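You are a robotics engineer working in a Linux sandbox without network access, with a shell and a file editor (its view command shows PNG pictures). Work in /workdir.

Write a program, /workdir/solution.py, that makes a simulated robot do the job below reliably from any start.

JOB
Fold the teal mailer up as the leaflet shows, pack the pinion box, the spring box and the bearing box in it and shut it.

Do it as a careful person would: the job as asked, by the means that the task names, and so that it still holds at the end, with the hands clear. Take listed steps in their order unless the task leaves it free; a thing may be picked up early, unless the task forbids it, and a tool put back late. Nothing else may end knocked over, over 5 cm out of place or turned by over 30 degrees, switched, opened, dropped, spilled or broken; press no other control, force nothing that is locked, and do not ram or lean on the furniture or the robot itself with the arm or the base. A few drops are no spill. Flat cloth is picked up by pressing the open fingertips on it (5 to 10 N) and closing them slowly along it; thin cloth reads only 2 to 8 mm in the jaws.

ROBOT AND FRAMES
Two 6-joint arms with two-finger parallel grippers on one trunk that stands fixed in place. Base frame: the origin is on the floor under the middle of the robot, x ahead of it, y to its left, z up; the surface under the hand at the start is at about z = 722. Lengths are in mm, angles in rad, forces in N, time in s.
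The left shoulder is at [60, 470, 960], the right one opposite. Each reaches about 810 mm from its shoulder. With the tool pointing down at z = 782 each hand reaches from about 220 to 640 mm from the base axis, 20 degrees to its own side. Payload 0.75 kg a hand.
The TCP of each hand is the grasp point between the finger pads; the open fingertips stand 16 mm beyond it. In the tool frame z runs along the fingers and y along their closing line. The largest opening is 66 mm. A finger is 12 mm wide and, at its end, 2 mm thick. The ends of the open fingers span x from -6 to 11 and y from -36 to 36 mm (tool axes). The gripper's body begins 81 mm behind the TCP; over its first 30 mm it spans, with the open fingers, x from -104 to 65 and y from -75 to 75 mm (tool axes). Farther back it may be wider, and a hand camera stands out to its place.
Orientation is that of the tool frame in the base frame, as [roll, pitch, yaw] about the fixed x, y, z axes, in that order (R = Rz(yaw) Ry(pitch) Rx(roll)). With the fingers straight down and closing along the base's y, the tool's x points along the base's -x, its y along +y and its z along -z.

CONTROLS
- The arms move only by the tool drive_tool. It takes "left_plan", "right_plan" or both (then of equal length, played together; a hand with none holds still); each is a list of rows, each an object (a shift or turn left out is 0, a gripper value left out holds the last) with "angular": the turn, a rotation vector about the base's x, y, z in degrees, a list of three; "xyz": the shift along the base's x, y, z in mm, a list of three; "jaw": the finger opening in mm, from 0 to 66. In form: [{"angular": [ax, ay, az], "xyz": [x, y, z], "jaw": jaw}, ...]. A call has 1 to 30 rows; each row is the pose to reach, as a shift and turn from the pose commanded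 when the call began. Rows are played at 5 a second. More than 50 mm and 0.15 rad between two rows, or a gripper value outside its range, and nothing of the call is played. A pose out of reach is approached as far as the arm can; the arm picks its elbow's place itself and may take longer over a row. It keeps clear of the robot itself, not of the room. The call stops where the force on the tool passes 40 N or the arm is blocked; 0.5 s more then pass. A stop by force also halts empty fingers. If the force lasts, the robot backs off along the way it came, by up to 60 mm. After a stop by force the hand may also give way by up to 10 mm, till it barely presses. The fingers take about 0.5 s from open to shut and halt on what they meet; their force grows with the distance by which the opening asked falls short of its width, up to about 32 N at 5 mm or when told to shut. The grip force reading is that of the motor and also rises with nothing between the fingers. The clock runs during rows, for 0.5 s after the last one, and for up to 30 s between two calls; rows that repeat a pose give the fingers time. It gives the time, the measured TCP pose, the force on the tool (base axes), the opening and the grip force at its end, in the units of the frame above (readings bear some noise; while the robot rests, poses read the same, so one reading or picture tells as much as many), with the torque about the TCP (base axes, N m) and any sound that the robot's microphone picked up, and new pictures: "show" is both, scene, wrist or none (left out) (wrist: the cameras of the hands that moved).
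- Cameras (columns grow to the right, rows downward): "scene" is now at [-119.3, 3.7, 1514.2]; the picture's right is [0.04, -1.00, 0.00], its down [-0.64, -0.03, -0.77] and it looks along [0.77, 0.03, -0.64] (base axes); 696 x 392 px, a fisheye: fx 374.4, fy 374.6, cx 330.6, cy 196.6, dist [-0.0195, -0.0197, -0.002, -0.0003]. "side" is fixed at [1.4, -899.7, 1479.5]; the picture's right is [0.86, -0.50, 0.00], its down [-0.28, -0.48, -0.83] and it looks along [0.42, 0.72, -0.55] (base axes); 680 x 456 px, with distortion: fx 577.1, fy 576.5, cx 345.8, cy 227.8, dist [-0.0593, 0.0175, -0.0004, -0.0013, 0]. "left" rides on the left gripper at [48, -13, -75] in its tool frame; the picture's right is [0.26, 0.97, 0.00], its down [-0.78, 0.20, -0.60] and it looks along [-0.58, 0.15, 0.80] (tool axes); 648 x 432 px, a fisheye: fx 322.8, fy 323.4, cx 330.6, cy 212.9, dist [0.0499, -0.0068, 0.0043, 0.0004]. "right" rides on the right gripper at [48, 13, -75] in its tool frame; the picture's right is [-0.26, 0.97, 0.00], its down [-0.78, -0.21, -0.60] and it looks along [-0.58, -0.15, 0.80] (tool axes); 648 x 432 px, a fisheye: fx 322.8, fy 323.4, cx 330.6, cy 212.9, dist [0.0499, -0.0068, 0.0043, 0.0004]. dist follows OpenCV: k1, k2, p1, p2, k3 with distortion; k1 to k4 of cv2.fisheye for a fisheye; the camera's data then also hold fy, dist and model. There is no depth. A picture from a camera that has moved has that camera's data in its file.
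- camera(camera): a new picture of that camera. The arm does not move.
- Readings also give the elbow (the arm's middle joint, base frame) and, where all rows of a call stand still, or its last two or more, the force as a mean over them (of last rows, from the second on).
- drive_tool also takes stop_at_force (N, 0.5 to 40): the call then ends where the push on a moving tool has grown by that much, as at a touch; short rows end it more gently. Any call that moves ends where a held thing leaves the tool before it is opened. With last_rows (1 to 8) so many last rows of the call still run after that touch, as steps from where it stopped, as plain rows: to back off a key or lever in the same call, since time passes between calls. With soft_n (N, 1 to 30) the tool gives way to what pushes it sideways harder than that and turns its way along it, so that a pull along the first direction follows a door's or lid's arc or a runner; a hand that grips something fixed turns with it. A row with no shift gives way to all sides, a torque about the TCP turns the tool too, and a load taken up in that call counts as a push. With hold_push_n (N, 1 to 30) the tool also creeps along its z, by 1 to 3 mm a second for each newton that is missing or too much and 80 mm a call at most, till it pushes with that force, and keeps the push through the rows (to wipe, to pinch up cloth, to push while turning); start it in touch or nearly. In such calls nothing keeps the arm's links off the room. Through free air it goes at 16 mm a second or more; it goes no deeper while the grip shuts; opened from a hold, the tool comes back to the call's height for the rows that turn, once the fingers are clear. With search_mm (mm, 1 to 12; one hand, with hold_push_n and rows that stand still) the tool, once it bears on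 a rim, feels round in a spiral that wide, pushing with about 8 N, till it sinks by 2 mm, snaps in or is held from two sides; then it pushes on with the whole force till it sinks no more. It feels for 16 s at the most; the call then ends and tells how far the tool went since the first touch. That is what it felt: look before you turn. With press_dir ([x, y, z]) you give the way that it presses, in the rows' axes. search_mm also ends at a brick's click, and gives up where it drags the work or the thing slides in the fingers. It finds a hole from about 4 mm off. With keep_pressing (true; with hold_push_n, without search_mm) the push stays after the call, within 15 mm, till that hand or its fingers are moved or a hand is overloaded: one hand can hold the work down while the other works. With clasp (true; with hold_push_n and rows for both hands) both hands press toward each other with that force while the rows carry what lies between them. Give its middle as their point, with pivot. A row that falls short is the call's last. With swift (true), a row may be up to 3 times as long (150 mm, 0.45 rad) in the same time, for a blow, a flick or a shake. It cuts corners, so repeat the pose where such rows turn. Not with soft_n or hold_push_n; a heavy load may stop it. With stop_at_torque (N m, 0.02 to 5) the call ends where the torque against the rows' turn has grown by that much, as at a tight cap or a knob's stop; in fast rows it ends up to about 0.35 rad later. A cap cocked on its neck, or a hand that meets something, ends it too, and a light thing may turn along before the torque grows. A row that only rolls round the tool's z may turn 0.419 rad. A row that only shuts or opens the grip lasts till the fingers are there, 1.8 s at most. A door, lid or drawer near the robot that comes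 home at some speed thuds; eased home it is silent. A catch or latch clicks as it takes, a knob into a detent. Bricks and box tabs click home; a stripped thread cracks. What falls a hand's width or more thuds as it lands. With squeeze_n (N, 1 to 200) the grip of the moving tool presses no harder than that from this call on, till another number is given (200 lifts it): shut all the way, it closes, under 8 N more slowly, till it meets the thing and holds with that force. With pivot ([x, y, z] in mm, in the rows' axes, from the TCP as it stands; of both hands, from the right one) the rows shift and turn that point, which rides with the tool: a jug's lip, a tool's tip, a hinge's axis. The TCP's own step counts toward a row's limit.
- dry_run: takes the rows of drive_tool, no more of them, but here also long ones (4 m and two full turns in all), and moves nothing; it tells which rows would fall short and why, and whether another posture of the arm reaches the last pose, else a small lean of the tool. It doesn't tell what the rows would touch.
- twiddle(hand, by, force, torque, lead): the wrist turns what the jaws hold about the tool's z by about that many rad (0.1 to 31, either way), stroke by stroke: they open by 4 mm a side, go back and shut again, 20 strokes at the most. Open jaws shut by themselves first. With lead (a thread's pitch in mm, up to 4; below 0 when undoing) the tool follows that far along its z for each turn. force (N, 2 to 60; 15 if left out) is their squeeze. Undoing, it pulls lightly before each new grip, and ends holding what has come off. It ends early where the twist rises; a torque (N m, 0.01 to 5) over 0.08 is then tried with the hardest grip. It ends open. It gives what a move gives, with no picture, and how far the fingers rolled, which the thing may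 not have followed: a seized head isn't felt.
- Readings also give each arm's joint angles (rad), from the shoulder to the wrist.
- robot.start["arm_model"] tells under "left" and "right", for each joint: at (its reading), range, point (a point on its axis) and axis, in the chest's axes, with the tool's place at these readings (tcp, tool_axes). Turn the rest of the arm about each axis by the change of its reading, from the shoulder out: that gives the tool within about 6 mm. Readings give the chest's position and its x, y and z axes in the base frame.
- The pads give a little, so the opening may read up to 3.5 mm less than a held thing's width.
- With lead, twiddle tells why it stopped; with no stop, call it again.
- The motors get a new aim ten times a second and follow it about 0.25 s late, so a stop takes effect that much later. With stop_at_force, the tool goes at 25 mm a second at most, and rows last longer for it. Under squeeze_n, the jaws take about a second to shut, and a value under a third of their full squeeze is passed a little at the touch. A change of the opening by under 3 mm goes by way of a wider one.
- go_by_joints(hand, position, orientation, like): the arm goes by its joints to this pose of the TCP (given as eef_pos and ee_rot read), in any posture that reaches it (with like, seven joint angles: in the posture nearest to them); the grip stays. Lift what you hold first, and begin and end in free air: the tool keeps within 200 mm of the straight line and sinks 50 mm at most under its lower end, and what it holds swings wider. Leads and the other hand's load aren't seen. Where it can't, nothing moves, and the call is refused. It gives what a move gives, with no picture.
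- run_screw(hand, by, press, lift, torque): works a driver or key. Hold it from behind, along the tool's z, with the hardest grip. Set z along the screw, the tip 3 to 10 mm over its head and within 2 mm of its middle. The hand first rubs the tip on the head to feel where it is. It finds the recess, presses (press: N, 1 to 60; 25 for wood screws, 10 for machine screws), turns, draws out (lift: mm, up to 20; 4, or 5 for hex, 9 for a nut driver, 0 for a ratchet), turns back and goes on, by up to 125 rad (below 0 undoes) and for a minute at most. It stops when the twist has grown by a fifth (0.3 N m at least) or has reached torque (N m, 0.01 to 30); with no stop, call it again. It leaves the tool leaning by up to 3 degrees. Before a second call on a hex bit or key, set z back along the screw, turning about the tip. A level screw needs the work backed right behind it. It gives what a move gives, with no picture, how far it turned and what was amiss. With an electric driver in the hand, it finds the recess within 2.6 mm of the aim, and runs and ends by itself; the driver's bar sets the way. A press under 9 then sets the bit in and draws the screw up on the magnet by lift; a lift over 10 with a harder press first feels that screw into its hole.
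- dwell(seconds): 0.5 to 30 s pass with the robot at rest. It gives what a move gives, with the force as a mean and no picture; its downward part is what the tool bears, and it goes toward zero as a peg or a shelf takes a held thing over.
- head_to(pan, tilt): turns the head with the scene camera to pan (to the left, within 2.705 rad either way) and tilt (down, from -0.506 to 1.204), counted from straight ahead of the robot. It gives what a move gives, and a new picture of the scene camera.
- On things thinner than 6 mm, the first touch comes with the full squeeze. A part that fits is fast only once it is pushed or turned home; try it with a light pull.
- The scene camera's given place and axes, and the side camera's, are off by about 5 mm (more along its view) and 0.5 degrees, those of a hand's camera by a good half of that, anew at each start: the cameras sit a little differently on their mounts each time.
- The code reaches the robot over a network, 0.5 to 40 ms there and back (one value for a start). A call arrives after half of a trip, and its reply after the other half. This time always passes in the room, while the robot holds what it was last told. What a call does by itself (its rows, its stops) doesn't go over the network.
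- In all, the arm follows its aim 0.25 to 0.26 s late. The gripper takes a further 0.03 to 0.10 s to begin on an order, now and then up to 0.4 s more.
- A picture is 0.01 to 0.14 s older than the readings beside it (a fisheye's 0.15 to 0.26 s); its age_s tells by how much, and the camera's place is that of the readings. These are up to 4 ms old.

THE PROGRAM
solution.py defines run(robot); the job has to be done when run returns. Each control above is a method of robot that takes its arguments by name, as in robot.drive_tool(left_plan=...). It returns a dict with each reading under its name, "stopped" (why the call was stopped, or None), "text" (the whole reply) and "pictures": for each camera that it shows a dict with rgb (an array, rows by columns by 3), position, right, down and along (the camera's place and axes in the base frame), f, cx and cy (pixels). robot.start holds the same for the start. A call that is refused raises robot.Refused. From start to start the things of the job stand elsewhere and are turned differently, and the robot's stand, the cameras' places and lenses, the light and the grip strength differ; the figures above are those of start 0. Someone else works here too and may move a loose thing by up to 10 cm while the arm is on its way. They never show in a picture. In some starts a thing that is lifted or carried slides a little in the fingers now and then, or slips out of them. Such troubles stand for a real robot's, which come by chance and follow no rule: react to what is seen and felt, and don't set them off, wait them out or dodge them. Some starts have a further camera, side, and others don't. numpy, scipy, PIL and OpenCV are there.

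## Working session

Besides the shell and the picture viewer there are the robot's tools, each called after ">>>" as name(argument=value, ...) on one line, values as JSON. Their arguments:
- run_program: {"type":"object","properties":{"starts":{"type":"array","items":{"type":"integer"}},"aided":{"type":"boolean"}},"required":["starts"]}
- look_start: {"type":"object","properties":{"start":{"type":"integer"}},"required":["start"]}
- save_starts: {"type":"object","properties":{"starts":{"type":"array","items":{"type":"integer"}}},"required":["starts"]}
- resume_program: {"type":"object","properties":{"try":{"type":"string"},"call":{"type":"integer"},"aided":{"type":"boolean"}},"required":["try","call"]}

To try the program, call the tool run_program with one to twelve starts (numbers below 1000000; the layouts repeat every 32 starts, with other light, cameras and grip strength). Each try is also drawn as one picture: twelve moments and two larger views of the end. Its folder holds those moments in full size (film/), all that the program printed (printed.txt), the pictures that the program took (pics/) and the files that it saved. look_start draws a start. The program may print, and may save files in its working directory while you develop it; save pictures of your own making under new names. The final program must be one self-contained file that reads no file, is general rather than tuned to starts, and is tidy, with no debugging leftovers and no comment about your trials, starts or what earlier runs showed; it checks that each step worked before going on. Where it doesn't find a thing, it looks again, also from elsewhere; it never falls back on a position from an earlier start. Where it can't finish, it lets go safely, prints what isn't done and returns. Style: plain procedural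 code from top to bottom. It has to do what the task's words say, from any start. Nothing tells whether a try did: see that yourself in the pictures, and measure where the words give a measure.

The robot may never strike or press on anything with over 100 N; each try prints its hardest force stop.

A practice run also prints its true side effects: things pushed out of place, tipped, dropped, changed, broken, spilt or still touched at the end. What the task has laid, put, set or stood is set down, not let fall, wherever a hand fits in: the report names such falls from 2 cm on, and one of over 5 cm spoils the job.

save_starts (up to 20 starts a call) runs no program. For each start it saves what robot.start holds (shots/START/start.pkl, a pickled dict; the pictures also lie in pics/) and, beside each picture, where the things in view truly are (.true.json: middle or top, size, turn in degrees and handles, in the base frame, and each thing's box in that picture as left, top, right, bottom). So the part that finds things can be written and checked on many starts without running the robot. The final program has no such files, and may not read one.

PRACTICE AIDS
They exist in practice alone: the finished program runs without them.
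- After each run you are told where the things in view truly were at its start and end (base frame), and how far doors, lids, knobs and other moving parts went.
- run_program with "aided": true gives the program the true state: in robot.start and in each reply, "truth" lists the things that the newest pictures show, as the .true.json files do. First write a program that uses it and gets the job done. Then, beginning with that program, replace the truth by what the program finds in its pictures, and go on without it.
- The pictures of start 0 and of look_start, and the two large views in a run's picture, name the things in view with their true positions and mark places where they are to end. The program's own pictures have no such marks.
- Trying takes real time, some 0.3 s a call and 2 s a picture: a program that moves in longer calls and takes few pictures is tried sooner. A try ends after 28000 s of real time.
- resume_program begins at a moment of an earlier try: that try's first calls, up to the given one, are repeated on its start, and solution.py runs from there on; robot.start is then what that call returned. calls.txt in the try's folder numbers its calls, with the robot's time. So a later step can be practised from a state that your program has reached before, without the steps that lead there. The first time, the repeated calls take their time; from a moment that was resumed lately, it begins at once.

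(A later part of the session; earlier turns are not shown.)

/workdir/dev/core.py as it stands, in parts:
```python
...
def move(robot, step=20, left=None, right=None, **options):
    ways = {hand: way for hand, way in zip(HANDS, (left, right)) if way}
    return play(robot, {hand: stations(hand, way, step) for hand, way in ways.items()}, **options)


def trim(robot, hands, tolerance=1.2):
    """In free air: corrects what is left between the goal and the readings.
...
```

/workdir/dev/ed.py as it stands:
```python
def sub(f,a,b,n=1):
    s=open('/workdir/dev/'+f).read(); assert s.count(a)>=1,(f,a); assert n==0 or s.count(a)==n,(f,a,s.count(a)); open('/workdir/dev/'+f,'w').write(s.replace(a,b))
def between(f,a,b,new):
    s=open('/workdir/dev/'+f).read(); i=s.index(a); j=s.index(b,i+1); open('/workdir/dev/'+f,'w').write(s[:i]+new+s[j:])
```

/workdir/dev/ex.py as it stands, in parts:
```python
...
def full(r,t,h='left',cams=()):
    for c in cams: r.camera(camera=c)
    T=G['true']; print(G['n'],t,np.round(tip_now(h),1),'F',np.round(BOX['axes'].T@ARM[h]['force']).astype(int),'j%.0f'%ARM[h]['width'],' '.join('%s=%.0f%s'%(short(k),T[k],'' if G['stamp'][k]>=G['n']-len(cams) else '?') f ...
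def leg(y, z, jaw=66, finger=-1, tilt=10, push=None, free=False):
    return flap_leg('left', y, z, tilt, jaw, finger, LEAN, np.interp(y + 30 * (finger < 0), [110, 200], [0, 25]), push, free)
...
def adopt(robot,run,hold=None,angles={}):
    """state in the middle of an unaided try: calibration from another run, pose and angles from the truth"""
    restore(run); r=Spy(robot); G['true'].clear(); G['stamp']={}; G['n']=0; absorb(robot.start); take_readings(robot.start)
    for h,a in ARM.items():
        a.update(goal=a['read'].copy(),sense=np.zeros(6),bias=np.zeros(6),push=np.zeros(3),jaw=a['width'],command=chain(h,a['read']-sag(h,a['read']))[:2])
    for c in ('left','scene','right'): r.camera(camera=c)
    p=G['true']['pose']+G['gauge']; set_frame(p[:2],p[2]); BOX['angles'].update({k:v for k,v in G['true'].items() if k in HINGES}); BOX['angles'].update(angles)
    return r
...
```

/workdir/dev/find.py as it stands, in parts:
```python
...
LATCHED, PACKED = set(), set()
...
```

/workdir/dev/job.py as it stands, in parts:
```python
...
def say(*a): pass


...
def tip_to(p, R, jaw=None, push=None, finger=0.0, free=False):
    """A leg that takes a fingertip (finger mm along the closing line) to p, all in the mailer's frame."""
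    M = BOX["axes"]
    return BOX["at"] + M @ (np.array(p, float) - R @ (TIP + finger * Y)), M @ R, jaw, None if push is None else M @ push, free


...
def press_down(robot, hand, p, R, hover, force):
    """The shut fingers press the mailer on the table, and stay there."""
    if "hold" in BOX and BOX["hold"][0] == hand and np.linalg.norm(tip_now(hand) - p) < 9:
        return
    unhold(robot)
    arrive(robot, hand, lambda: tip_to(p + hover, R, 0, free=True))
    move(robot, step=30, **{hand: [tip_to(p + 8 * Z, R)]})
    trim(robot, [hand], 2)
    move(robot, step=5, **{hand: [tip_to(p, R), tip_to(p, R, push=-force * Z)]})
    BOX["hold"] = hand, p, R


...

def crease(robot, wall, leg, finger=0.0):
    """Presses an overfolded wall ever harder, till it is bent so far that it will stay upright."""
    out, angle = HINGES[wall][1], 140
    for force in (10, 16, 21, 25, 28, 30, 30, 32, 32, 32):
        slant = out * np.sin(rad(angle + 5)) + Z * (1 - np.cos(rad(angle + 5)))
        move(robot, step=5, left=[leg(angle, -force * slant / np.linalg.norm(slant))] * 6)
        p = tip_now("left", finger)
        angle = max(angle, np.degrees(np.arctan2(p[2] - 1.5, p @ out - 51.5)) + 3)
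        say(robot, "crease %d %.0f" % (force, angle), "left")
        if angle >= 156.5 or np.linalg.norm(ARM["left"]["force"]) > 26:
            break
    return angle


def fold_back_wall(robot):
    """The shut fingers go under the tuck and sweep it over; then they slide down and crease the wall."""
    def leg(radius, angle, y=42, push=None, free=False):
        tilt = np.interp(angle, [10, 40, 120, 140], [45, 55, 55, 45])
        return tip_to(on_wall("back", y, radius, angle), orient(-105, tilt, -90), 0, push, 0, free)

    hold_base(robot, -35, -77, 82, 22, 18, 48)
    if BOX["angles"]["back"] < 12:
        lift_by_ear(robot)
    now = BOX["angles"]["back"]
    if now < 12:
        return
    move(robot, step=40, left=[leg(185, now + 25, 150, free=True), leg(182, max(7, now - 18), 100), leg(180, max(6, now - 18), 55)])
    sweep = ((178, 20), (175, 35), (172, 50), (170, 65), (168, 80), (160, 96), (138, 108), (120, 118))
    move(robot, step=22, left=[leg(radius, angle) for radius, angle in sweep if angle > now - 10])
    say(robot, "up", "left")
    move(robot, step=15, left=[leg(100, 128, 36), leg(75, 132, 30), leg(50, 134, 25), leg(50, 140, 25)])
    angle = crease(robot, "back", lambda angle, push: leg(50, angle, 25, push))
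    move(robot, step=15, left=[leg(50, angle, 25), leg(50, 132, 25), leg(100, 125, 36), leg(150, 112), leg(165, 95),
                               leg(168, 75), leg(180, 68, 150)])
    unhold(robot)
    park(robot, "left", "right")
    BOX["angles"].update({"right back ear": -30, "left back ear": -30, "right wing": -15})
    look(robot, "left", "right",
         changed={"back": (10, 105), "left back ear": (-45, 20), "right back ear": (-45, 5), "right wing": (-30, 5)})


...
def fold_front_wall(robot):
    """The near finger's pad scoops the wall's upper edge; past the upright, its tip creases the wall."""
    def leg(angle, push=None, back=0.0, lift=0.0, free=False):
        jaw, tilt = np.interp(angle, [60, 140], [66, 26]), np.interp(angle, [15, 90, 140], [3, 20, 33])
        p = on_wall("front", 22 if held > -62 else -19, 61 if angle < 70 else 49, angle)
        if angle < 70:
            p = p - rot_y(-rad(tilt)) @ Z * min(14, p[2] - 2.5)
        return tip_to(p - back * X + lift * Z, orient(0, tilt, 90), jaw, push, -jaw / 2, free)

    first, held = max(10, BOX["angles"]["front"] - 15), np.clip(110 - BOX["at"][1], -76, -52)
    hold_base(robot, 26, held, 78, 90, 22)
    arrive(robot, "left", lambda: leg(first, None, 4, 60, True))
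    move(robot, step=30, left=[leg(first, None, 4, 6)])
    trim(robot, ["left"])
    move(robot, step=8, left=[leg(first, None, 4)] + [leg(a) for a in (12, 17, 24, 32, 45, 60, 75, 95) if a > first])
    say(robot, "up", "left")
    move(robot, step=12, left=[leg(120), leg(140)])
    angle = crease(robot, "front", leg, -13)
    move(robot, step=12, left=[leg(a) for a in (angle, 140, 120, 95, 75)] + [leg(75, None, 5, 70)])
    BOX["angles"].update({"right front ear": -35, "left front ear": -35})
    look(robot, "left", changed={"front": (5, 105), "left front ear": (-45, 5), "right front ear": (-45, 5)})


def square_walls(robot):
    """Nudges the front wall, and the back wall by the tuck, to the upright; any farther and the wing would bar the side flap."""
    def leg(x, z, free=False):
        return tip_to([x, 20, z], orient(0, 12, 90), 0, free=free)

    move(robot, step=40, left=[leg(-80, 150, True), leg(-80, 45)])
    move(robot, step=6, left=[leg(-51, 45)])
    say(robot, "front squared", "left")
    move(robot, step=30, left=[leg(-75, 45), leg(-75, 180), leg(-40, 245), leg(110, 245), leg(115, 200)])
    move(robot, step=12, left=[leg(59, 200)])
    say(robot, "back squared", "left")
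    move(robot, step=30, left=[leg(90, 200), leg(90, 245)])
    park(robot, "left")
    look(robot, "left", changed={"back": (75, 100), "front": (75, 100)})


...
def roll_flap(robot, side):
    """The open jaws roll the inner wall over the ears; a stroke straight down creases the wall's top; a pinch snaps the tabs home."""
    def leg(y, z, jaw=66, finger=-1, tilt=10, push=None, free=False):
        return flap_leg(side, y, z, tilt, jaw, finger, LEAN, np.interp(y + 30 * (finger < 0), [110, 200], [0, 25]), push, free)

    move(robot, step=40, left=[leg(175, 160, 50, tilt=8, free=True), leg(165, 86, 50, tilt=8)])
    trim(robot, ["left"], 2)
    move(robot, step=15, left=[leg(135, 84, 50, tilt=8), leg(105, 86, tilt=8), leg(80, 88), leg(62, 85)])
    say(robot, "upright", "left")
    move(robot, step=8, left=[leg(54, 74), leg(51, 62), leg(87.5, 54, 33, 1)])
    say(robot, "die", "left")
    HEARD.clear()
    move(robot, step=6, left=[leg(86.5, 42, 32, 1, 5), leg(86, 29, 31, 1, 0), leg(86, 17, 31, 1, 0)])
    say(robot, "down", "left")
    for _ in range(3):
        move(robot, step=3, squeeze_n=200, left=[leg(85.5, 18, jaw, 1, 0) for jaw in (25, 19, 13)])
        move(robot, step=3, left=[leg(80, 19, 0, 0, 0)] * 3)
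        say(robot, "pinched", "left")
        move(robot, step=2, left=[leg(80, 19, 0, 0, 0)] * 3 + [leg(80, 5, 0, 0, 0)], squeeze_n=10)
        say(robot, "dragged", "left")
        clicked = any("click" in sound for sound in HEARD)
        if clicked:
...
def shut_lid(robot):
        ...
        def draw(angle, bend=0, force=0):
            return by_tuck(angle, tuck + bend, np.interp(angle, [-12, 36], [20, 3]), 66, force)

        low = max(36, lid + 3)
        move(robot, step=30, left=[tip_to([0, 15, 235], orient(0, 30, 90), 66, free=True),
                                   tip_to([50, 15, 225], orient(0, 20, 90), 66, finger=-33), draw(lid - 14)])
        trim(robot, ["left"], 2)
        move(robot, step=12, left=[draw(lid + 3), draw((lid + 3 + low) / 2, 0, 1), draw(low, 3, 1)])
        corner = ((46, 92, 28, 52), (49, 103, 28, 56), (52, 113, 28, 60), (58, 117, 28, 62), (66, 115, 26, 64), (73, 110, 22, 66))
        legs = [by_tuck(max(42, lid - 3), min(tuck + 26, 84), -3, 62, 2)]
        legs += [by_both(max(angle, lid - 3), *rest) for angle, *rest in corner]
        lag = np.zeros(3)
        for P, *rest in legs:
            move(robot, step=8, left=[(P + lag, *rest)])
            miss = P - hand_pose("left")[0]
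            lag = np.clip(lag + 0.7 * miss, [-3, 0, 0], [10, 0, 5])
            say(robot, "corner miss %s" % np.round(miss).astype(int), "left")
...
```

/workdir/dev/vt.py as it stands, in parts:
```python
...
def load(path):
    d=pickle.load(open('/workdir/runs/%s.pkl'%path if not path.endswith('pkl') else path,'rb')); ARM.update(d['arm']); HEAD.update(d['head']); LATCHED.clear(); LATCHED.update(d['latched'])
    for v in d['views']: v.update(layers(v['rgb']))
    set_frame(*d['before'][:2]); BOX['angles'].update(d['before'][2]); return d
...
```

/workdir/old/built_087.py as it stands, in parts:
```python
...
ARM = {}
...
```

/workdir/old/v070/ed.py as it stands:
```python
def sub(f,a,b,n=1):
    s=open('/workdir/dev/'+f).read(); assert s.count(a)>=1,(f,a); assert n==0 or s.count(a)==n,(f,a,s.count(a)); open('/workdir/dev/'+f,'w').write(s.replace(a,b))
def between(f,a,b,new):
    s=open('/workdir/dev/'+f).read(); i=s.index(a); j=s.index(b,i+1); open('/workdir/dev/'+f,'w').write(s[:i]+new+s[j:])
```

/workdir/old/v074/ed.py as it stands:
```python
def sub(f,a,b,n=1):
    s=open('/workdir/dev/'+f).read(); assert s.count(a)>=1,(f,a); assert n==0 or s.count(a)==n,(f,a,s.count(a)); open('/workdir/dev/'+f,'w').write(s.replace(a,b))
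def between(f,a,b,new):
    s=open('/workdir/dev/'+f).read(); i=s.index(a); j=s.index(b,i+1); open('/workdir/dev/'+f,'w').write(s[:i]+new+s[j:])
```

```bash
cd /workdir && python3 - <<'EOF'
import sys; sys.path.insert(0,'dev')
from ed import sub
sub('job.py','''    move(robot, step=6, left=[leg(86.5, 42, 32, 1, 5), leg(86, 29, 31, 1, 0), leg(86, 17, 31, 1, 0)])
''','''    move(robot, step=4, left=[leg(87, 54, 24, 1), leg(86.5, 40, 24, 1, 5)])
    say(robot, "half", "left")
    move(robot, step=6, left=[leg(86, 29, 31, 1, 0), leg(86, 17, 31, 1, 0)])
''')
sub('job.py','''"""The open jaws roll the inner wall over the ears; a stroke straight down creases the wall's top; a pinch snaps the tabs home."""''',
'''"""The open jaws roll the inner wall over the ears; a narrow stroke down creases the wall's top; a pinch snaps the tabs home."""''')
sub('job.py','''    move(robot, step=40, left=[leg(-80, 150, True), leg(-80, 45)])
    move(robot, step=6, left=[leg(-51, 45)])
''','''    move(robot, step=40, left=[leg(-85, 150, True), leg(-85, 45), leg(-76, 45)])
    trim(robot, ["left"])
    move(robot, step=5, left=[leg(-55.5, 45)])
''')
sub('job.py','''corner = ((46, 92, 28, 52), (49, 103, 28, 56), (52, 113, 28, 60), (58, 117, 28, 62), (66, 115, 26, 64), (73, 110, 22, 66))''',
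'''corner = ((46, 92, 28, 52), (49, 102, 28, 56), (52, 110, 28, 60), (58, 114, 28, 62), (66, 110, 26, 64), (73, 101, 22, 66))''')
sub('job.py','def crease(robot, wall, leg, finger=0.0):','def crease(robot, wall, leg, most, finger=0.0):')
sub('job.py','''np.linalg.norm(ARM["left"]["force"]) > 26:''','''np.linalg.norm(ARM["left"]["force"]) > most:''')
sub('job.py','''lambda angle, push: leg(50, angle, 25, push))''','''lambda angle, push: leg(50, angle, 25, push), 26)''')
sub('job.py','''crease(robot, "front", leg, -13)''','''crease(robot, "front", leg, 32, -13)''')
EOF
git status 2>/dev/null | head -1; grep -n "crease(\|-55.5\|corner = " dev/job.py | cut -c1-120
cat > solution.py <<'EOF'
import sys; sys.path.insert(0,'/workdir/dev')
from ex import *
def run(robot):
    r=adopt(robot,'088_start111/m0',angles={'left outer':45,'left top':22,'left inner':22}); ARM['right']['push']=np.array([0,0,-20.])
    job.say=lambda r,t,h: full(r,t,cams=('left',))
    square_walls(r); roll_flap(r,'left'); print(HEARD,LATCHED)
EOF
```

```text
200:def crease(robot, wall, leg, most, finger=0.0):
231:    angle = crease(robot, "back", lambda angle, push: leg(50, angle, 25, push), 26)
272:    angle = crease(robot, "front", leg, 32, -13)
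285:    move(robot, step=5, left=[leg(-55.5, 45)])
520:        corner = ((46, 92, 28, 52), (49, 102, 28, 56), (52, 110, 28, 60), (58, 114, 28, 62), (66, 110, 26, 64), (73,
```

>>> resume_program(try="087_start111", call=281, aided=true)

```text
start 111: the program ran to its end; ended at 505 s after 44 calls; force stops 0; side effects: mailer is still touched; picture: runs/101_start111/film.png
truly, at the start (base frame, mm): teal mailer middle [332.0, 115.0, 723.0], turned -97.0 degrees; pinion box middle [371.0, -190.0, 734.0], turned -85.0 degrees; teal mailer inside top [336.0, 115.0, 725.0], turned -97.0 degrees; spring box middle [451.0, -183.0, 734.0], turned -85.0 degrees; bearing box middle [529.0, -176.0, 734.0], turned -85.0 degrees; order tray middle [451.0, -183.0, 728.0], turned -85.0 degrees; teal mailer back wall middle [414.0, 106.0, 723.0], turned to -0.0 degrees (shut 90.0, open 0.0); teal mailer front wall middle [251.0, 125.0, 723.0], turned to 0.0 degrees (shut 90.0, open 0.0); green club t-shirt middle [367.0, -394.0, 748.0], its own corners (two of the hem, then the upper outer ends) [[473.0, -445.0, 724.0], [379.0, -350.0, 724.0], [376.0, -381.0, 728.0], [411.0, -483.0, 723.0]], the middle of its top edge [301.0, -378.0, 726.0], 22% lying open; teal mailer right outer wall middle [319.0, 2.0, 723.0], turned to -0.0 degrees (shut 90.0, open 0.0); teal mailer left outer wall middle [346.0, 228.0, 723.0], turned to -0.0 degrees (shut 90.0, open 0.0); teal mailer right back ear middle [400.0, 4.0, 723.0], turned to 0.0 degrees (shut 90.0, open 0.0); teal mailer right front ear middle [240.0, 23.0, 723.0], turned to -0.0 degrees (shut 90.0, open 0.0); teal mailer left back ear middle [424.0, 207.0, 723.0], turned to 0.0 degrees (shut 90.0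, open 0.0); teal mailer left front ear middle [264.0, 226.0, 723.0], turned to -0.0 degrees (shut 90.0, open 0.0); teal mailer right wall top middle [315.0, -32.0, 723.0], turned to -0.0 degrees (shut 90.0, open 0.0)
truly, at the end (base frame, mm): teal mailer middle [399.0, 83.0, 723.0], turned -89.0 degrees; pinion box middle [371.0, -190.0, 734.0], turned -85.0 degrees; teal mailer inside top [403.0, 83.0, 725.0], turned -89.0 degrees; spring box middle [451.0, -183.0, 734.0], turned -85.0 degrees; bearing box middle [529.0, -176.0, 734.0], turned -85.0 degrees; teal mailer right outer wall middle [400.0, -31.0, 724.0], turned to 0.1 degrees (shut 90.0, open 0.0); teal mailer back wall middle [450.0, 83.0, 754.0], turned to 91.0 degrees (shut 90.0, open 0.0); teal mailer front wall middle [346.0, 82.0, 754.0], turned to 88.4 degrees (shut 90.0, open 0.0); teal mailer right back ear middle [463.0, -16.0, 753.0], turned to -31.4 degrees (shut 90.0, open 0.0); teal mailer right front ear middle [336.0, -17.0, 752.0], turned to -32.9 degrees (shut 90.0, open 0.0); teal mailer right wall top middle [401.0, -65.0, 724.0], turned to -0.0 degrees (shut 90.0, open 0.0); teal mailer right lid wing middle [457.0, -10.0, 834.0], turned to -9.3 degrees (shut 90.0, open 0.0); teal mailer lid middle [452.0, 84.0, 834.0], turned to -4.2 degrees (shut 90.0, open 0.0); teal mailer right inner wall middle [401.0, -98.0, 724.0], turned to -0.0 degrees (shut 90.0, open 0.0); teal mailer left inner wall middle [398.0, 159.0, 754.0], turned to 86.1 degrees (shut 90.0, open 0.0); teal mailer left back ear middle [426.0, 163.0, 752.0], turned to 89.5 degrees (shut 90.0, open 0.0)
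truly, parts that move: teal mailer back wall turns from 90 (shut) to 0 (open) degrees: -0 at the start, -0 to 92.7 on the way, 91 at the end; teal mailer front wall turns from 90 (shut) to 0 (open) degrees: 0 at the start, 0 to 89.9 on the way, 88.4 at the end; teal mailer right outer wall turns from 90 (shut) to 0 (open) degrees: -0 at the start, -0 to 0.2 on the way, 0.1 at the end; teal mailer left outer wall turns from 90 (shut) to 0 (open) degrees: -0 at the start, -0 to 90.5 on the way, 90.4 at the end; teal mailer right back ear turns from 90 (shut) to 0 (open) degrees: 0 at the start, -31.4 to 0 on the way, -31.4 at the end; teal mailer right front ear turns from 90 (shut) to 0 (open) degrees: -0 at the start, -33 to -0 on the way, -32.9 at the end; teal mailer left back ear turns from 90 (shut) to 0 (open) degrees: 0 at the start, 0 to 92.9 on the way, 89.5 at the end; teal mailer left front ear turns from 90 (shut) to 0 (open) degrees: -0 at the start, -0 to 92.8 on the way, 90 at the end
8 front squared [-56.2  18.6  45.9] F [-6  9  2] j0 front=90 back=84 LFE=86 LBE=89 LO=45 LT=26
11 back squared [ 60.4  18.8 204.1] F [ 11 -10   1] j0 front=90 back=93 LFE=86? LBE=89? LO=45? LT=26?
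  16 look sl (395,85,1) s0.86 err [-0.3 -0.5 -0.1] front=86/90 back=90/92 | front=90 back=92 lid=-4 LFE=86 LBE=89 LO=45 LT=26 RFE=-33 RBE=-31 RW=-9
20 upright [-5.8 92.1 79.9] F [-5  8  2] j66 front=89 back=91 LFE=90 LBE=90 LO=90 LT=34 LI=24
22 die [-5.1 68.5 60.6] F [-6  8  5] j33 front=89 back=91 LFE=90 LBE=90 LO=90 LT=62 LI=40
24 half [-6.8 72.6 44.1] F [-4  7  8] j24 front=89 back=91 LFE=93 LBE=93 LO=90 LT=96 LI=47
26 down [-4.7 69.  19.9] F [-4  8  6] j32 front=89 back=91 LFE=90 LBE=90 LO=90 LT=99 LI=54
   NOTE 27 stopped in row 3 (left hand): the held thing left the tool; the commanded pose is now the measured one
   NOTE 28 stopped in row 1 (left hand): the held thing left the tool; the commanded pose is now the measured one
31 pinched [-11.1  79.9  17.9] F [ 5 -5  0] j8 front=88 back=91 LFE=90 LBE=90 LO=90 LT=70 LI=110
   NOTE 32 heard: click
33 dragged [-10.1  79.3  10.5] F [-4  7 15] j9 front=88 back=91 LFE=90 LBE=90 LO=90 LT=82 LI=98
39 seated [-15.6  79.1  65. ] F [ 1  1 19] j0 front=88 back=91 LFE=90 LBE=90 LO=90 LT=92 LI=87
  44 look sl (396,85,1) s0.86 err [-0.7  0.1 -0.2] LO=88/nan | LFE=90 LO=90 LT=93 LI=86
['heard: click'] {'left front ear', 'left back ear', 'left top', 'left inner', 'left outer'}
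```

```bash
cd /workdir && python3 - <<'EOF'
import glob,json,os,numpy as np
for s in (117,115):
    fs=sorted(glob.glob('runs/087_start%d/pics/*.png'%s)); out=[]; 
    for f in fs:
        n,c=os.path.basename(f)[:-4].split('_')
        if c in('left','right') and int(n)>330:
            j=json.load(open(f[:-4]+'.json')); p=j['position']; out.append('%s%s(%d,%d,%d)'%(n,c[0],p[0],p[1],p[2]))
    print(s,' '.join(out)); print()
EOF
```

```text
117 331r(336,-300,1053) 335r(339,-48,873) 341l(327,330,1058) 345l(373,281,883) 354l(375,275,875) 364l(396,323,999) 379l(393,325,998) 389l(326,329,1054) 406l(328,329,1054) 412l(378,181,971) 420l(326,331,1054) 421r(329,-300,1050) 426r(299,-124,874) 443r(367,91,921) 449l(325,333,1055) 454r(382,-127,880) 472r(365,91,922) 477l(324,333,1055) 482r(459,-129,884) 495r(368,91,922) 500l(324,333,1056) 504l(263,90,965) 514l(326,327,1056) 515r(331,-295,1058) 520l(422,285,869) 529r(485,-161,884) 538r(370,-67,1018) 546r(410,-87,865) 554l(495,366,897) 564l(372,268,1019) 568l(431,259,1001) 577l(291,168,953) 599l(368,359,871)

115 336l(391,323,1001) 350l(389,327,1000) 361l(326,333,1058) 385l(323,333,1056) 391l(368,185,966) 401l(327,332,1060) 402r(325,-295,1063) 407r(300,-172,888) 424r(374,84,933) 430l(326,333,1060) 435r(378,-158,892) 448r(375,83,930) 453l(325,334,1061) 458r(459,-146,893) 470r(373,81,933) 475l(325,334,1061) 479l(269,95,973) 488l(325,333,1053) 489r(321,-300,1064) 494l(413,276,865) 502r(500,-164,898) 512r(379,-80,1022) 520r(434,-98,877) 528l(491,361,894) 538l(376,271,1019) 542l(431,257,1001) 552l(296,163,959) 572l(364,359,868)
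```

```bash
cd /workdir && python3 - <<'EOF'
import glob,json,os,numpy as np
for s in (117,):
    fs=sorted(glob.glob('runs/087_start%d/pics/*.png'%s)); out=[]; 
    for f in fs:
        n,c=os.path.basename(f)[:-4].split('_')
        if c in('left','right') and 75<int(n)<=346:
            j=json.load(open(f[:-4]+'.json')); p=j['position']; out.append('%s%s(%d,%d,%d)'%(n,c[0],p[0],p[1],p[2]))
    print(s,' '.join(out)); print()
EOF
awk '{print $1":"$2":"substr($4,1,2)}' runs/087_start117/calls.txt | sed -n 130,330p | tr '\n' ' '
```

```text
117 078l(387,210,873) 082l(395,204,883) 094l(396,201,874) 098l(380,268,872) 111l(350,288,869) 112r(323,-294,1060) 116l(261,283,885) 130l(265,275,876) 134r(279,-70,839) 143l(351,290,871) 158l(290,265,879) 179l(326,328,1055) 180r(333,-294,1056) 184l(315,279,1004) 192l(324,330,1053) 193r(334,-294,1058) 197l(288,200,881) 209l(295,201,868) 213r(346,10,872) 220l(291,196,869) 236l(312,195,930) 241r(331,12,876) 260l(371,340,1001) 270l(375,338,1000) 283l(328,331,1058) 292l(327,328,1058) 314l(328,328,1058) 320l(411,223,967) 330l(327,329,1058) 331r(336,-300,1053) 335r(339,-48,873) 341l(327,330,1058) 345l(373,281,883)

130:165.5:dr 131:166.2:dr 132:167.0:dr 133:168.5:dr 134:172.0:dr 135:174.7:dr 136:177.7:dr 137:179.4:dr 138:180.4:dw 139:180.4:ca 140:180.5:ca 141:186.2:dr 142:191.2:dr 143:193.1:dr 144:194.8:dr 145:196.5:dr 146:198.3:dr 147:200.0:dr 148:201.7:dr 149:203.4:dr 150:205.2:dr 151:206.9:dr 152:208.6:dr 153:214.6:dr 154:217.2:dr 155:220.9:dr 156:221.9:dw 157:221.9:ca 158:222.0:ca 159:222.1:ca 160:226.0:dr 161:227.0:dw 162:227.0:ca 163:227.1:ca 164:228.8:dr 165:230.1:dr 166:233.1:dr 167:235.9:dr 168:237.0:dr 169:238.0:dw 170:238.0:ca 171:238.1:ca 172:238.2:ca 173:240.2:dr 174:241.2:dw 175:241.2:ca 176:241.3:ca 177:242.7:dr 178:243.4:dr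 179:244.1:dr 180:244.8:dr 181:245.9:dr 182:246.9:dr 183:249.0:dr 184:250.3:dr 185:252.2:dr 186:253.2:dw 187:253.3:ca 188:253.4:ca 189:257.4:dr 190:258.4:dw 191:258.4:ca 192:258.5:ca 193:259.9:dr 194:260.6:dr 195:261.9:dr 196:262.6:dr 197:263.6:dw 198:263.6:ca 199:263.7:ca 200:265.0:dr 201:265.7:dr 202:266.4:dr 203:267.2:dr 204:270.9:dr 205:272.2:dr 206:273.9:dr 207:275.7:dr 208:277.4:dr 209:279.1:dr 210:280.8:dr 211:284.2:dr 212:285.2:dw 213:285.2:ca 214:285.3:ca 215:289.1:dr 216:290.0:dr 217:291.0:dw 218:291.0:ca 219:291.1:ca 220:292.5:dr 221:293.2:dr 222:294.0:dr 223:295.3:dr 224:301.9:dr 225:308.4:dr 226:310.5:dr 227:314.4:dr 228:316.0:dr 229:328.5:dw 230:335.5:dr 231:342.1:dr 232:344.8:dr 233:345.8:dw 234:345.8:ca 235:345.9:ca 236:351.8:dr 237:352.5:dr 238:355.8:dr 239:357.3:dr 240:369.9:dw 241:375.8:dr 242:376.8:dw 243:376.8:ca 244:376.9:ca 245:384.9:dr 246:390.2:dr 247:390.9:dr 248:393.7:dr 249:396.2:dr 250:398.3:dr 251:402.1:dr 252:408.6:dr 253:413.5:dr 254:414.5:dw 255:414.5:ca 256:414.6:ca 257:417.4:dr 258:418.9:dr 259:422.6:dr 260:424.2:dr 261:425.5:dr 262:427.4:dr 263:428.4:dw 264:428.4:ca 265:428.5:ca 266:433.3:dr 267:434.0:dr 268:434.7:dr 269:436.8:dr 270:438.6:dr 271:441.2:dr 272:442.4:dr 273:444.1:dr 274:446.6:dr 275:449.3:dr 276:450.2:dr 277:451.0:dr 278:451.7:dr 279:452.4:dr 280:453.1:dr 281:454.5:dr 282:456.2:dr 283:460.2:dr 284:461.2:dw 285:461.3:ca 286:461.4:ca 287:464.6:dr 288:468.1:dr 289:473.2:dr 290:474.2:dw 291:474.2:ca 292:474.3:ca 293:475.7:dr 294:476.4:dr 295:478.4:dr 296:485.2:dr 297:490.1:dr 298:493.8:dr 299:496.9:dr 300:498.0:dw 301:498.0:ca 302:498.1:ca 303:498.2:ca 304:502.3:dr 305:503.3:dw 306:503.3:ca 307:503.4:ca 308:504.7:dr 309:506.1:dr 310:506.6:dr 311:507.6:dw 312:507.6:ca 313:507.7:ca 314:511.7:dr 315:512.7:dw 316:512.7:ca 317:512.8:ca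 318:514.2:dr 319:515.8:dr 320:516.7:dr 321:519.4:dr 322:520.7:dr 323:522.4:dr 324:523.4:dw 325:523.4:ca 326:523.5:ca 327:530.5:dr 328:532.3:dr 329:536.2:dr 330:537.8:dr 
```

```bash
cd /workdir && python3 - <<'EOF'
import re,glob,numpy as np
for d in sorted(glob.glob('runs/086_start*')):
    marks=[(int(m[1]),int(m[2])) for m in re.finditer(r'MARK m(\d+) call (\d+)',open(d+'/log.txt').read())]
    F={h:{} for h in('left','right')}
    for blk in open(d+'/texts.txt').read().split('#### ')[1:]:
        n=int(blk.split()[0]); step=next((i for i,c in marks if n<=c),99)
        for h in F:
            m=re.search(h+r'_ft_force: \[(.*?)\]',blk)
            if m: F[h][step]=max(F[h].get(step,0),np.linalg.norm([float(x) for x in m[1].split(',')]))
    print(d[-7:],'R',' '.join('%2.0f'%F['right'].get(i,0) for i in range(1,18)),' L',' '.join('%2.0f'%F['left'].get(i,0) for i in range(1,18)))
EOF
```

```text
_start0 R  7 25  5 28 28 25 10 31 29  5 24 21 23  9 22 28 26  L 27 30 16 30 11 32 16 23 26 20  8  3  2 13 27 10 15
start16 R  6 25  5 31 27 23  9 32 28  5 23 21 22  8 21 28 26  L 23 31 13 27 11 18 20 23 24 22  9  3  2 13 27 11 18
start18 R  6 26  4 28 29 25  4 32 31  4 22 19 19  8 18 25 28  L 24 29 16 26 13 16 21 26 14 22  8  3  2 14 25 12 16
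start20 R  5 27  4 32 26 22  8 32 28  4 20 20 22  8 18 28 27  L 21 26 13 26 12 19 21 21 27 22  9  3  2 14 25 11 19
start25 R  6 26  4 33 30 23  9 34 29  4 20 21 22  8 19 30 25  L 22 31 12 32 11 20 18 25 18 20  8  4  2 13 28 11 13
start26 R  4 27  4 28 24 22  9 31 29  5 21 19 20  9 21 31 27  L 26 30 14 25 13 20 18 22 19 20  8  3  2 12 26 10 15
start27 R  4 21  5 32 27 23  7 29 28  5 19 19 18  9 14 34 28  L 26 31 13 26 13 18 15 28 25 20  9  2  2 13 27 10 17
start28 R  6 25  5 29 27 24  8 32 27  5 20 19 21  9 21 28 26  L 23 29 14 23 11 24 17 24 25 18  9  3  2 12 28 10 14
_start3 R  5 25  3 29 27 23  5 34 28  9 23 22 21  8 21 31 26  L 25 33 14 28 13 17 19 25 27 22  8  3  2 13 26 12 15
start30 R  7 25  9 27 29 23  7 33 30  4 21 19 19  7 19 31 29  L 22 31 11 24 10 19 18 23 28 13 10  3  2 11 28 10 16
_start7 R  7 23  5 32 26 23  7 30 28  7 21 21 19  9 17 27 28  L 25 34 15 31 14 16 19 22 26 21  8  3  2 13 24 11 15
_start9 R  4 25  5 28 24 23  9 36 29  5 24 20 23  9 20 27 29  L 27 30 13 24  9 19 17 29 23 20  8  3  2 11 26  9 14
```

```bash
cd /workdir && python3 - <<'EOF'
import sys; sys.path.insert(0,'dev')
from ed import sub
sub('job.py','''    move(robot, step=5, **{hand: [tip_to(p, R), tip_to(p, R, push=-force * Z)]})
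''','''    move(robot, step=5, **{hand: [tip_to(p, R), tip_to(p, R, push=(7 - force) * Z)]})
    spared = np.clip(np.linalg.norm(ARM[hand]["force"]) - 24, 0, 7)
    move(robot, step=5, **{hand: [tip_to(p, R, push=(spared - force) * Z)]})
''')
sub('job.py','''"""The shut fingers press the mailer on the table, and stay there."""''','''"""The shut fingers press the mailer on the table, less hard if they meet it early, and stay there."""''')
EOF
timeout 500 python3 dev/sim.py "[1,2,4,22,23,24,29,31,15,0,17,27]" 0 99 2>&1 | tail -15 | cut -c1-200; python3 dev/build.py; cp solution.py old/built_102.py; diff old/built_087.py solution.py; python3 -m pyflakes solution.py 2>&1 | head
```

```text
  14 turn_round.l.deck=14
15 [7, 5] 2 lift_by_ear.l.deck=13 
  9 raise_flap.l.shirt=-25 
  14 turn_round.l.deck=14
0 [7, 5] 2 lift_by_ear.l.deck=13 
  14 turn_round.l.deck=14
17 [7, 5] 2 lift_by_ear.l.deck=13 
  6 raise_flap.l.shirt=-16 
  9 raise_flap.l.shirt=-23 
  11 lay_in.r.lim=8 
  14 turn_round.l.deck=14
27 [7, 5] 2 lift_by_ear.l.deck=13 
  6 raise_flap.l.shirt=-22 
  9 raise_flap.l.shirt=-23 
  14 turn_round.l.deck=14
1472 lines
722c722
<     """The shut fingers press the mailer on the table, and stay there."""
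---
>     """The shut fingers press the mailer on the table, less hard if they meet it early, and stay there."""
729c729,731
<     move(robot, step=5, **{hand: [tip_to(p, R), tip_to(p, R, push=-force * Z)]})
---
>     move(robot, step=5, **{hand: [tip_to(p, R), tip_to(p, R, push=(7 - force) * Z)]})
>     spared = np.clip(np.linalg.norm(ARM[hand]["force"]) - 24, 0, 7)
>     move(robot, step=5, **{hand: [tip_to(p, R, push=(spared - force) * Z)]})
846c848
< def crease(robot, wall, leg, finger=0.0):
---
> def crease(robot, wall, leg, most, finger=0.0):
854c856
<         if angle >= 156.5 or np.linalg.norm(ARM["left"]["force"]) > 26:
---
>         if angle >= 156.5 or np.linalg.norm(ARM["left"]["force"]) > most:
875c877
<     angle = crease(robot, "back", lambda angle, push: leg(50, angle, 25, push))
---
>     angle = crease(robot, "back", lambda angle, push: leg(50, angle, 25, push), 26)
914c916
<     angle = crease(robot, "front", leg, -13)
---
>     angle = crease(robot, "front", leg, 32, -13)
925,926c927,929
<     move(robot, step=40, left=[leg(-80, 150, True), leg(-80, 45)])
<     move(robot, step=6, left=[leg(-51, 45)])
---
>     move(robot, step=40, left=[leg(-85, 150, True), leg(-85, 45), leg(-76, 45)])
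>     trim(robot, ["left"])
>     move(robot, step=5, left=[leg(-55.5, 45)])
993c996
<     """The open jaws roll the inner wall over the ears; a stroke straight down creases the wall's top; a pinch snaps the tabs home."""
---
>     """The open jaws roll the inner wall over the ears; a narrow stroke down creases the wall's top; a pinch snaps the tabs home."""
1002c1005,1006
<     move(robot, step=6, left=[leg(86.5, 42, 32, 1, 5), leg(86, 29, 31, 1, 0), leg(86, 17, 31, 1, 0)])
---
>     move(robot, step=4, left=[leg(87, 54, 24, 1), leg(86.5, 40, 24, 1, 5)])
>     move(robot, step=6, left=[leg(86, 29, 31, 1, 0), leg(86, 17, 31, 1, 0)])
1141c1145
<         corner = ((46, 92, 28, 52), (49, 103, 28, 56), (52, 113, 28, 60), (58, 117, 28, 62), (66, 115, 26, 64), (73, 110, 22, 66))
---
>         corner = ((46, 92, 28, 52), (49, 102, 28, 56), (52, 110, 28, 60), (58, 114, 28, 62), (66, 110, 26, 64), (73, 101, 22, 66))
python3.13: No module named pyflakes
```

>>> run_program(starts=[225,226,228,246,247,248,253,255,239,224,241,251])

```text
start 225: the program ran to its end; ended at 1010 s after 535 calls; force stops 0; side effects: none; picture: runs/102_start225/film.png
truly, at the start (base frame, mm): teal mailer middle [402.0, 169.0, 723.0], turned -138.0 degrees; pinion box middle [334.0, -127.0, 734.0], turned -95.0 degrees; teal mailer inside top [404.0, 166.0, 725.0], turned -138.0 degrees; spring box middle [413.0, -134.0, 734.0], turned -95.0 degrees; bearing box middle [491.0, -140.0, 734.0], turned -95.0 degrees; teal mailer front wall middle [347.0, 230.0, 723.0], turned to 0.0 degrees (shut 90.0, open 0.0); order tray middle [413.0, -134.0, 728.0], turned -95.0 degrees; teal mailer back wall middle [457.0, 108.0, 723.0], turned to -0.0 degrees (shut 90.0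, open 0.0); teal mailer right outer wall middle [317.0, 93.0, 723.0], turned to -0.0 degrees (shut 90.0, open 0.0); teal mailer right front ear middle [272.0, 160.0, 723.0], turned to -0.0 degrees (shut 90.0, open 0.0); teal mailer left outer wall middle [486.0, 246.0, 723.0], turned to -0.0 degrees (shut 90.0, open 0.0); teal mailer left front ear middle [424.0, 298.0, 723.0], turned to -0.0 degrees (shut 90.0, open 0.0); teal mailer right back ear middle [380.0, 41.0, 723.0], turned to 0.0 degrees (shut 90.0, open 0.0); teal mailer right wall top middle [292.0, 70.0, 723.0], turned to -0.0 degrees (shut 90.0, open 0.0); green club t-shirt middle [317.0, -344.0, 748.0], its own corners (two of the hem, then the upper outer ends) [[423.0, -395.0, 724.0], [329.0, -300.0, 724.0], [326.0, -331.0, 728.0], [361.0, -433.0, 723.0]], the middle of its top edge [251.0, -328.0, 726.0], 22% lying open; teal mailer left back ear middle [532.0, 178.0, 723.0], turned to 0.0 degrees (shut 90.0, open 0.0)
truly, at the end (base frame, mm): teal mailer middle [387.0, 101.0, 724.0], turned -90.0 degrees; pinion box middle [391.0, 98.0, 733.0], turned 179.0 degrees; teal mailer inside top [391.0, 101.0, 725.0], turned -90.0 degrees; spring box middle [396.0, 98.0, 749.0], turned 180.0 degrees; bearing box middle [397.0, 99.0, 765.0], turned 179.0 degrees; teal mailer left wall top middle [388.0, 181.0, 784.0], turned to 93.7 degrees (shut 90.0, open 0.0); teal mailer left front ear middle [357.0, 181.0, 754.0], turned to 89.4 degrees (shut 90.0, open 0.0); teal mailer left outer wall middle [388.0, 184.0, 754.0], turned to 89.6 degrees (shut 90.0, open 0.0); teal mailer left lid wing middle [389.0, 170.0, 760.0], turned to 95.9 degrees (shut 90.0, open 0.0); green club t-shirt middle [317.0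, -344.0, 748.0], its own corners (two of the hem, then the upper outer ends) [[423.0, -395.0, 724.0], [329.0, -300.0, 724.0], [326.0, -331.0, 728.0], [361.0, -433.0, 723.0]], the middle of its top edge [251.0, -328.0, 726.0], 22% lying open; teal mailer left inner wall middle [388.0, 177.0, 754.0], turned to 85.6 degrees (shut 90.0, open 0.0); teal mailer left back ear middle [416.0, 181.0, 752.0], turned to 89.5 degrees (shut 90.0, open 0.0); teal mailer lid middle [388.0, 101.0, 783.0], turned to 91.0 degrees (shut 90.0, open 0.0); order tray middle [413.0, -134.0, 728.0], turned -95.0 degrees; teal mailer tuck flap middle [338.0, 101.0, 754.0], turned to 88.5 degrees (shut 90.0, open 0.0); teal mailer front wall middle [334.0, 101.0, 754.0], turned to 87.1 degrees (shut 90.0, open 0.0)
truly, parts that move: teal mailer front wall turns from 90 (shut) to 0 (open) degrees: 0 at the start, 0 to 157.3 on the way, 87.1 at the end; teal mailer back wall turns from 90 (shut) to 0 (open) degrees: -0 at the start, -0.5 to 157.3 on the way, 91.3 at the end; teal mailer right outer wall turns from 90 (shut) to 0 (open) degrees: -0 at the start, -0.5 to 90.4 on the way, 89.6 at the end; teal mailer right front ear turns from 90 (shut) to 0 (open) degrees: -0 at the start, -64.5 to 153.4 on the way, 89.4 at the end; teal mailer left outer wall turns from 90 (shut) to 0 (open) degrees: -0 at the start, -0.2 to 90.4 on the way, 89.6 at the end; teal mailer left front ear turns from 90 (shut) to 0 (open) degrees: -0 at the start, -64.5 to 146.4 on the way, 89.4 at the end; teal mailer right back ear turns from 90 (shut) to 0 (open) degrees: 0 at the start, -65.4 to 143.1 on the way, 89.5 at the end; teal mailer right wall top turns from 90 (shut) to 0 (open) degrees: -0 at the start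, -0 to 98.2 on the way, 94.9 at the end
The mailer is folded, packed and shut.

start 226: the program ran to its end; ended at 1006 s after 559 calls; force stops 0; side effects: none; picture: runs/102_start226/film.png
truly, at the start (base frame, mm): teal mailer middle [279.0, 189.0, 723.0], turned -118.0 degrees; pinion box middle [295.0, -134.0, 734.0], turned -93.0 degrees; teal mailer inside top [283.0, 188.0, 725.0], turned -118.0 degrees; spring box middle [375.0, -137.0, 734.0], turned -93.0 degrees; bearing box middle [453.0, -141.0, 734.0], turned -93.0 degrees; teal mailer back wall middle [352.0, 151.0, 723.0], turned to -0.0 degrees (shut 90.0, open 0.0); teal mailer left back ear middle [398.0, 242.0, 723.0], turned to 0.0 degrees (shut 90.0, open 0.0); teal mailer lid middle [423.0, 113.0, 723.0], turned to -0.0 degrees (shut 90.0, open 0.0); teal mailer left lid wing middle [467.0, 197.0, 723.0], turned to 0.0 degrees (shut 90.0, open 0.0); order tray middle [375.0, -137.0, 728.0], turned -93.0 degrees; teal mailer left outer wall middle [332.0, 290.0, 723.0], turned to -0.0 degrees (shut 90.0, open 0.0); teal mailer left wall top middle [348.0, 320.0, 723.0], turned to -0.0 degrees (shut 90.0, open 0.0); teal mailer right back ear middle [302.0, 61.0, 723.0], turned to 0.0 degrees (shut 90.0, open 0.0); teal mailer left inner wall middle [364.0, 349.0, 723.0], turned to -0.0 degrees (shut 90.0, open 0.0); teal mailer right lid wing middle [379.0, 30.0, 723.0], turned to 0.0 degrees (shut 90.0, open 0.0); teal mailer tuck flap middle [490.0, 78.0, 723.0], turned to -0.0 degrees (shut 90.0, open 0.0)
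truly, at the end (base frame, mm): teal mailer middle [388.0, 99.0, 723.0], turned -90.0 degrees; pinion box middle [395.0, 97.0, 733.0], turned -180.0 degrees; teal mailer inside top [392.0, 99.0, 725.0], turned -90.0 degrees; spring box middle [396.0, 98.0, 749.0], turned -179.0 degrees; teal mailer left wall top middle [387.0, 180.0, 784.0], turned to 93.3 degrees (shut 90.0, open 0.0); green club t-shirt middle [317.0, -343.0, 748.0], its own corners (two of the hem, then the upper outer ends) [[424.0, -395.0, 724.0], [329.0, -300.0, 724.0], [326.0, -331.0, 728.0], [361.0, -432.0, 723.0]], the middle of its top edge [251.0, -328.0, 726.0], 22% lying open; teal mailer left outer wall middle [387.0, 183.0, 754.0], turned to 89.6 degrees (shut 90.0, open 0.0); teal mailer left front ear middle [357.0, 179.0, 754.0], turned to 89.4 degrees (shut 90.0, open 0.0); teal mailer left lid wing middle [388.0, 169.0, 760.0], turned to 95.7 degrees (shut 90.0, open 0.0); teal mailer left inner wall middle [387.0, 176.0, 754.0], turned to 86.0 degrees (shut 90.0, open 0.0); teal mailer left back ear middle [415.0, 180.0, 752.0], turned to 89.5 degrees (shut 90.0, open 0.0); order tray middle [375.0, -137.0, 728.0], turned -93.0 degrees; teal mailer lid middle [388.0, 99.0, 783.0], turned to 91.0 degrees (shut 90.0, open 0.0); teal mailer tuck flap middle [339.0, 99.0, 754.0], turned to 88.5 degrees (shut 90.0, open 0.0); teal mailer front wall middle [335.0, 99.0, 754.0], turned to 87.5 degrees (shut 90.0, open 0.0); teal mailer back wall middle [438.0, 100.0, 754.0], turned to 91.2 degrees (shut 90.0, open 0.0)
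truly, parts that move: teal mailer back wall turns from 90 (shut) to 0 (open) degrees: -0 at the start, -0.1 to 157.6 on the way, 91.2 at the end; teal mailer left back ear turns from 90 (shut) to 0 (open) degrees: 0 at the start, -61.1 to 149.2 on the way, 89.5 at the end; teal mailer lid turns from 90 (shut) to 0 (open) degrees: -0 at the start, -22.2 to 91.4 on the way, 91 at the end; teal mailer left lid wing turns from 90 (shut) to 0 (open) degrees: 0 at the start, 0 to 160.6 on the way, 95.7 at the end; teal mailer left outer wall turns from 90 (shut) to 0 (open) degrees: -0 at the start, -0.2 to 90.4 on the way, 89.6 at the end; teal mailer left wall top turns from 90 (shut) to 0 (open) degrees: -0 at the start, -0 to 98.1 on the way, 93.3 at the end; teal mailer right back ear turns from 90 (shut) to 0 (open) degrees: 0 at the start, -66.4 to 150.1 on the way, 89.5 at the end; teal mailer left inner wall turns from 90 (shut) to 0 (open) degrees: -0 at the start, -0 to 110.3 on the way, 86 at the end
The mailer is folded, packed and shut.

start 228: the program ran to its end; ended at 1041 s after 573 calls; force stops 0; side effects: none; picture: runs/102_start228/film.png
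truly, at the start (base frame, mm): teal mailer middle [380.0, 121.0, 723.0], turned -61.0 degrees; pinion box middle [352.0, -175.0, 734.0], turned -96.0 degrees; teal mailer inside top [383.0, 123.0, 725.0], turned -61.0 degrees; spring box middle [431.0, -184.0, 734.0], turned -96.0 degrees; bearing box middle [509.0, -192.0, 734.0], turned -96.0 degrees; teal mailer back wall middle [451.0, 161.0, 723.0], turned to -0.0 degrees (shut 90.0, open 0.0); teal mailer left outer wall middle [324.0, 221.0, 723.0], turned to -0.0 degrees (shut 90.0, open 0.0); order tray middle [431.0, -184.0, 728.0], turned -96.0 degrees; teal mailer left back ear middle [400.0, 250.0, 723.0], turned to 0.0 degrees (shut 90.0, open 0.0); teal mailer front wall middle [308.0, 82.0, 723.0], turned to 0.0 degrees (shut 90.0, open 0.0); teal mailer left wall top middle [308.0, 251.0, 723.0], turned to -0.0 degrees (shut 90.0, open 0.0); teal mailer left front ear middle [259.0, 172.0, 723.0], turned to -0.0 degrees (shut 90.0, open 0.0); teal mailer lid middle [522.0, 200.0, 723.0], turned to -0.0 degrees (shut 90.0, open 0.0); teal mailer right outer wall middle [435.0, 22.0, 723.0], turned to -0.0 degrees (shut 90.0, open 0.0); teal mailer right back ear middle [500.0, 71.0, 723.0], turned to 0.0 degrees (shut 90.0, open 0.0); green club t-shirt middle [367.0, -394.0, 748.0], its own corners (two of the hem, then the upper outer ends) [[473.0, -445.0, 724.0], [379.0, -350.0, 724.0], [376.0, -381.0, 728.0], [411.0, -483.0, 723.0]], the middle of its top edge [301.0, -378.0, 726.0], 22% lying open
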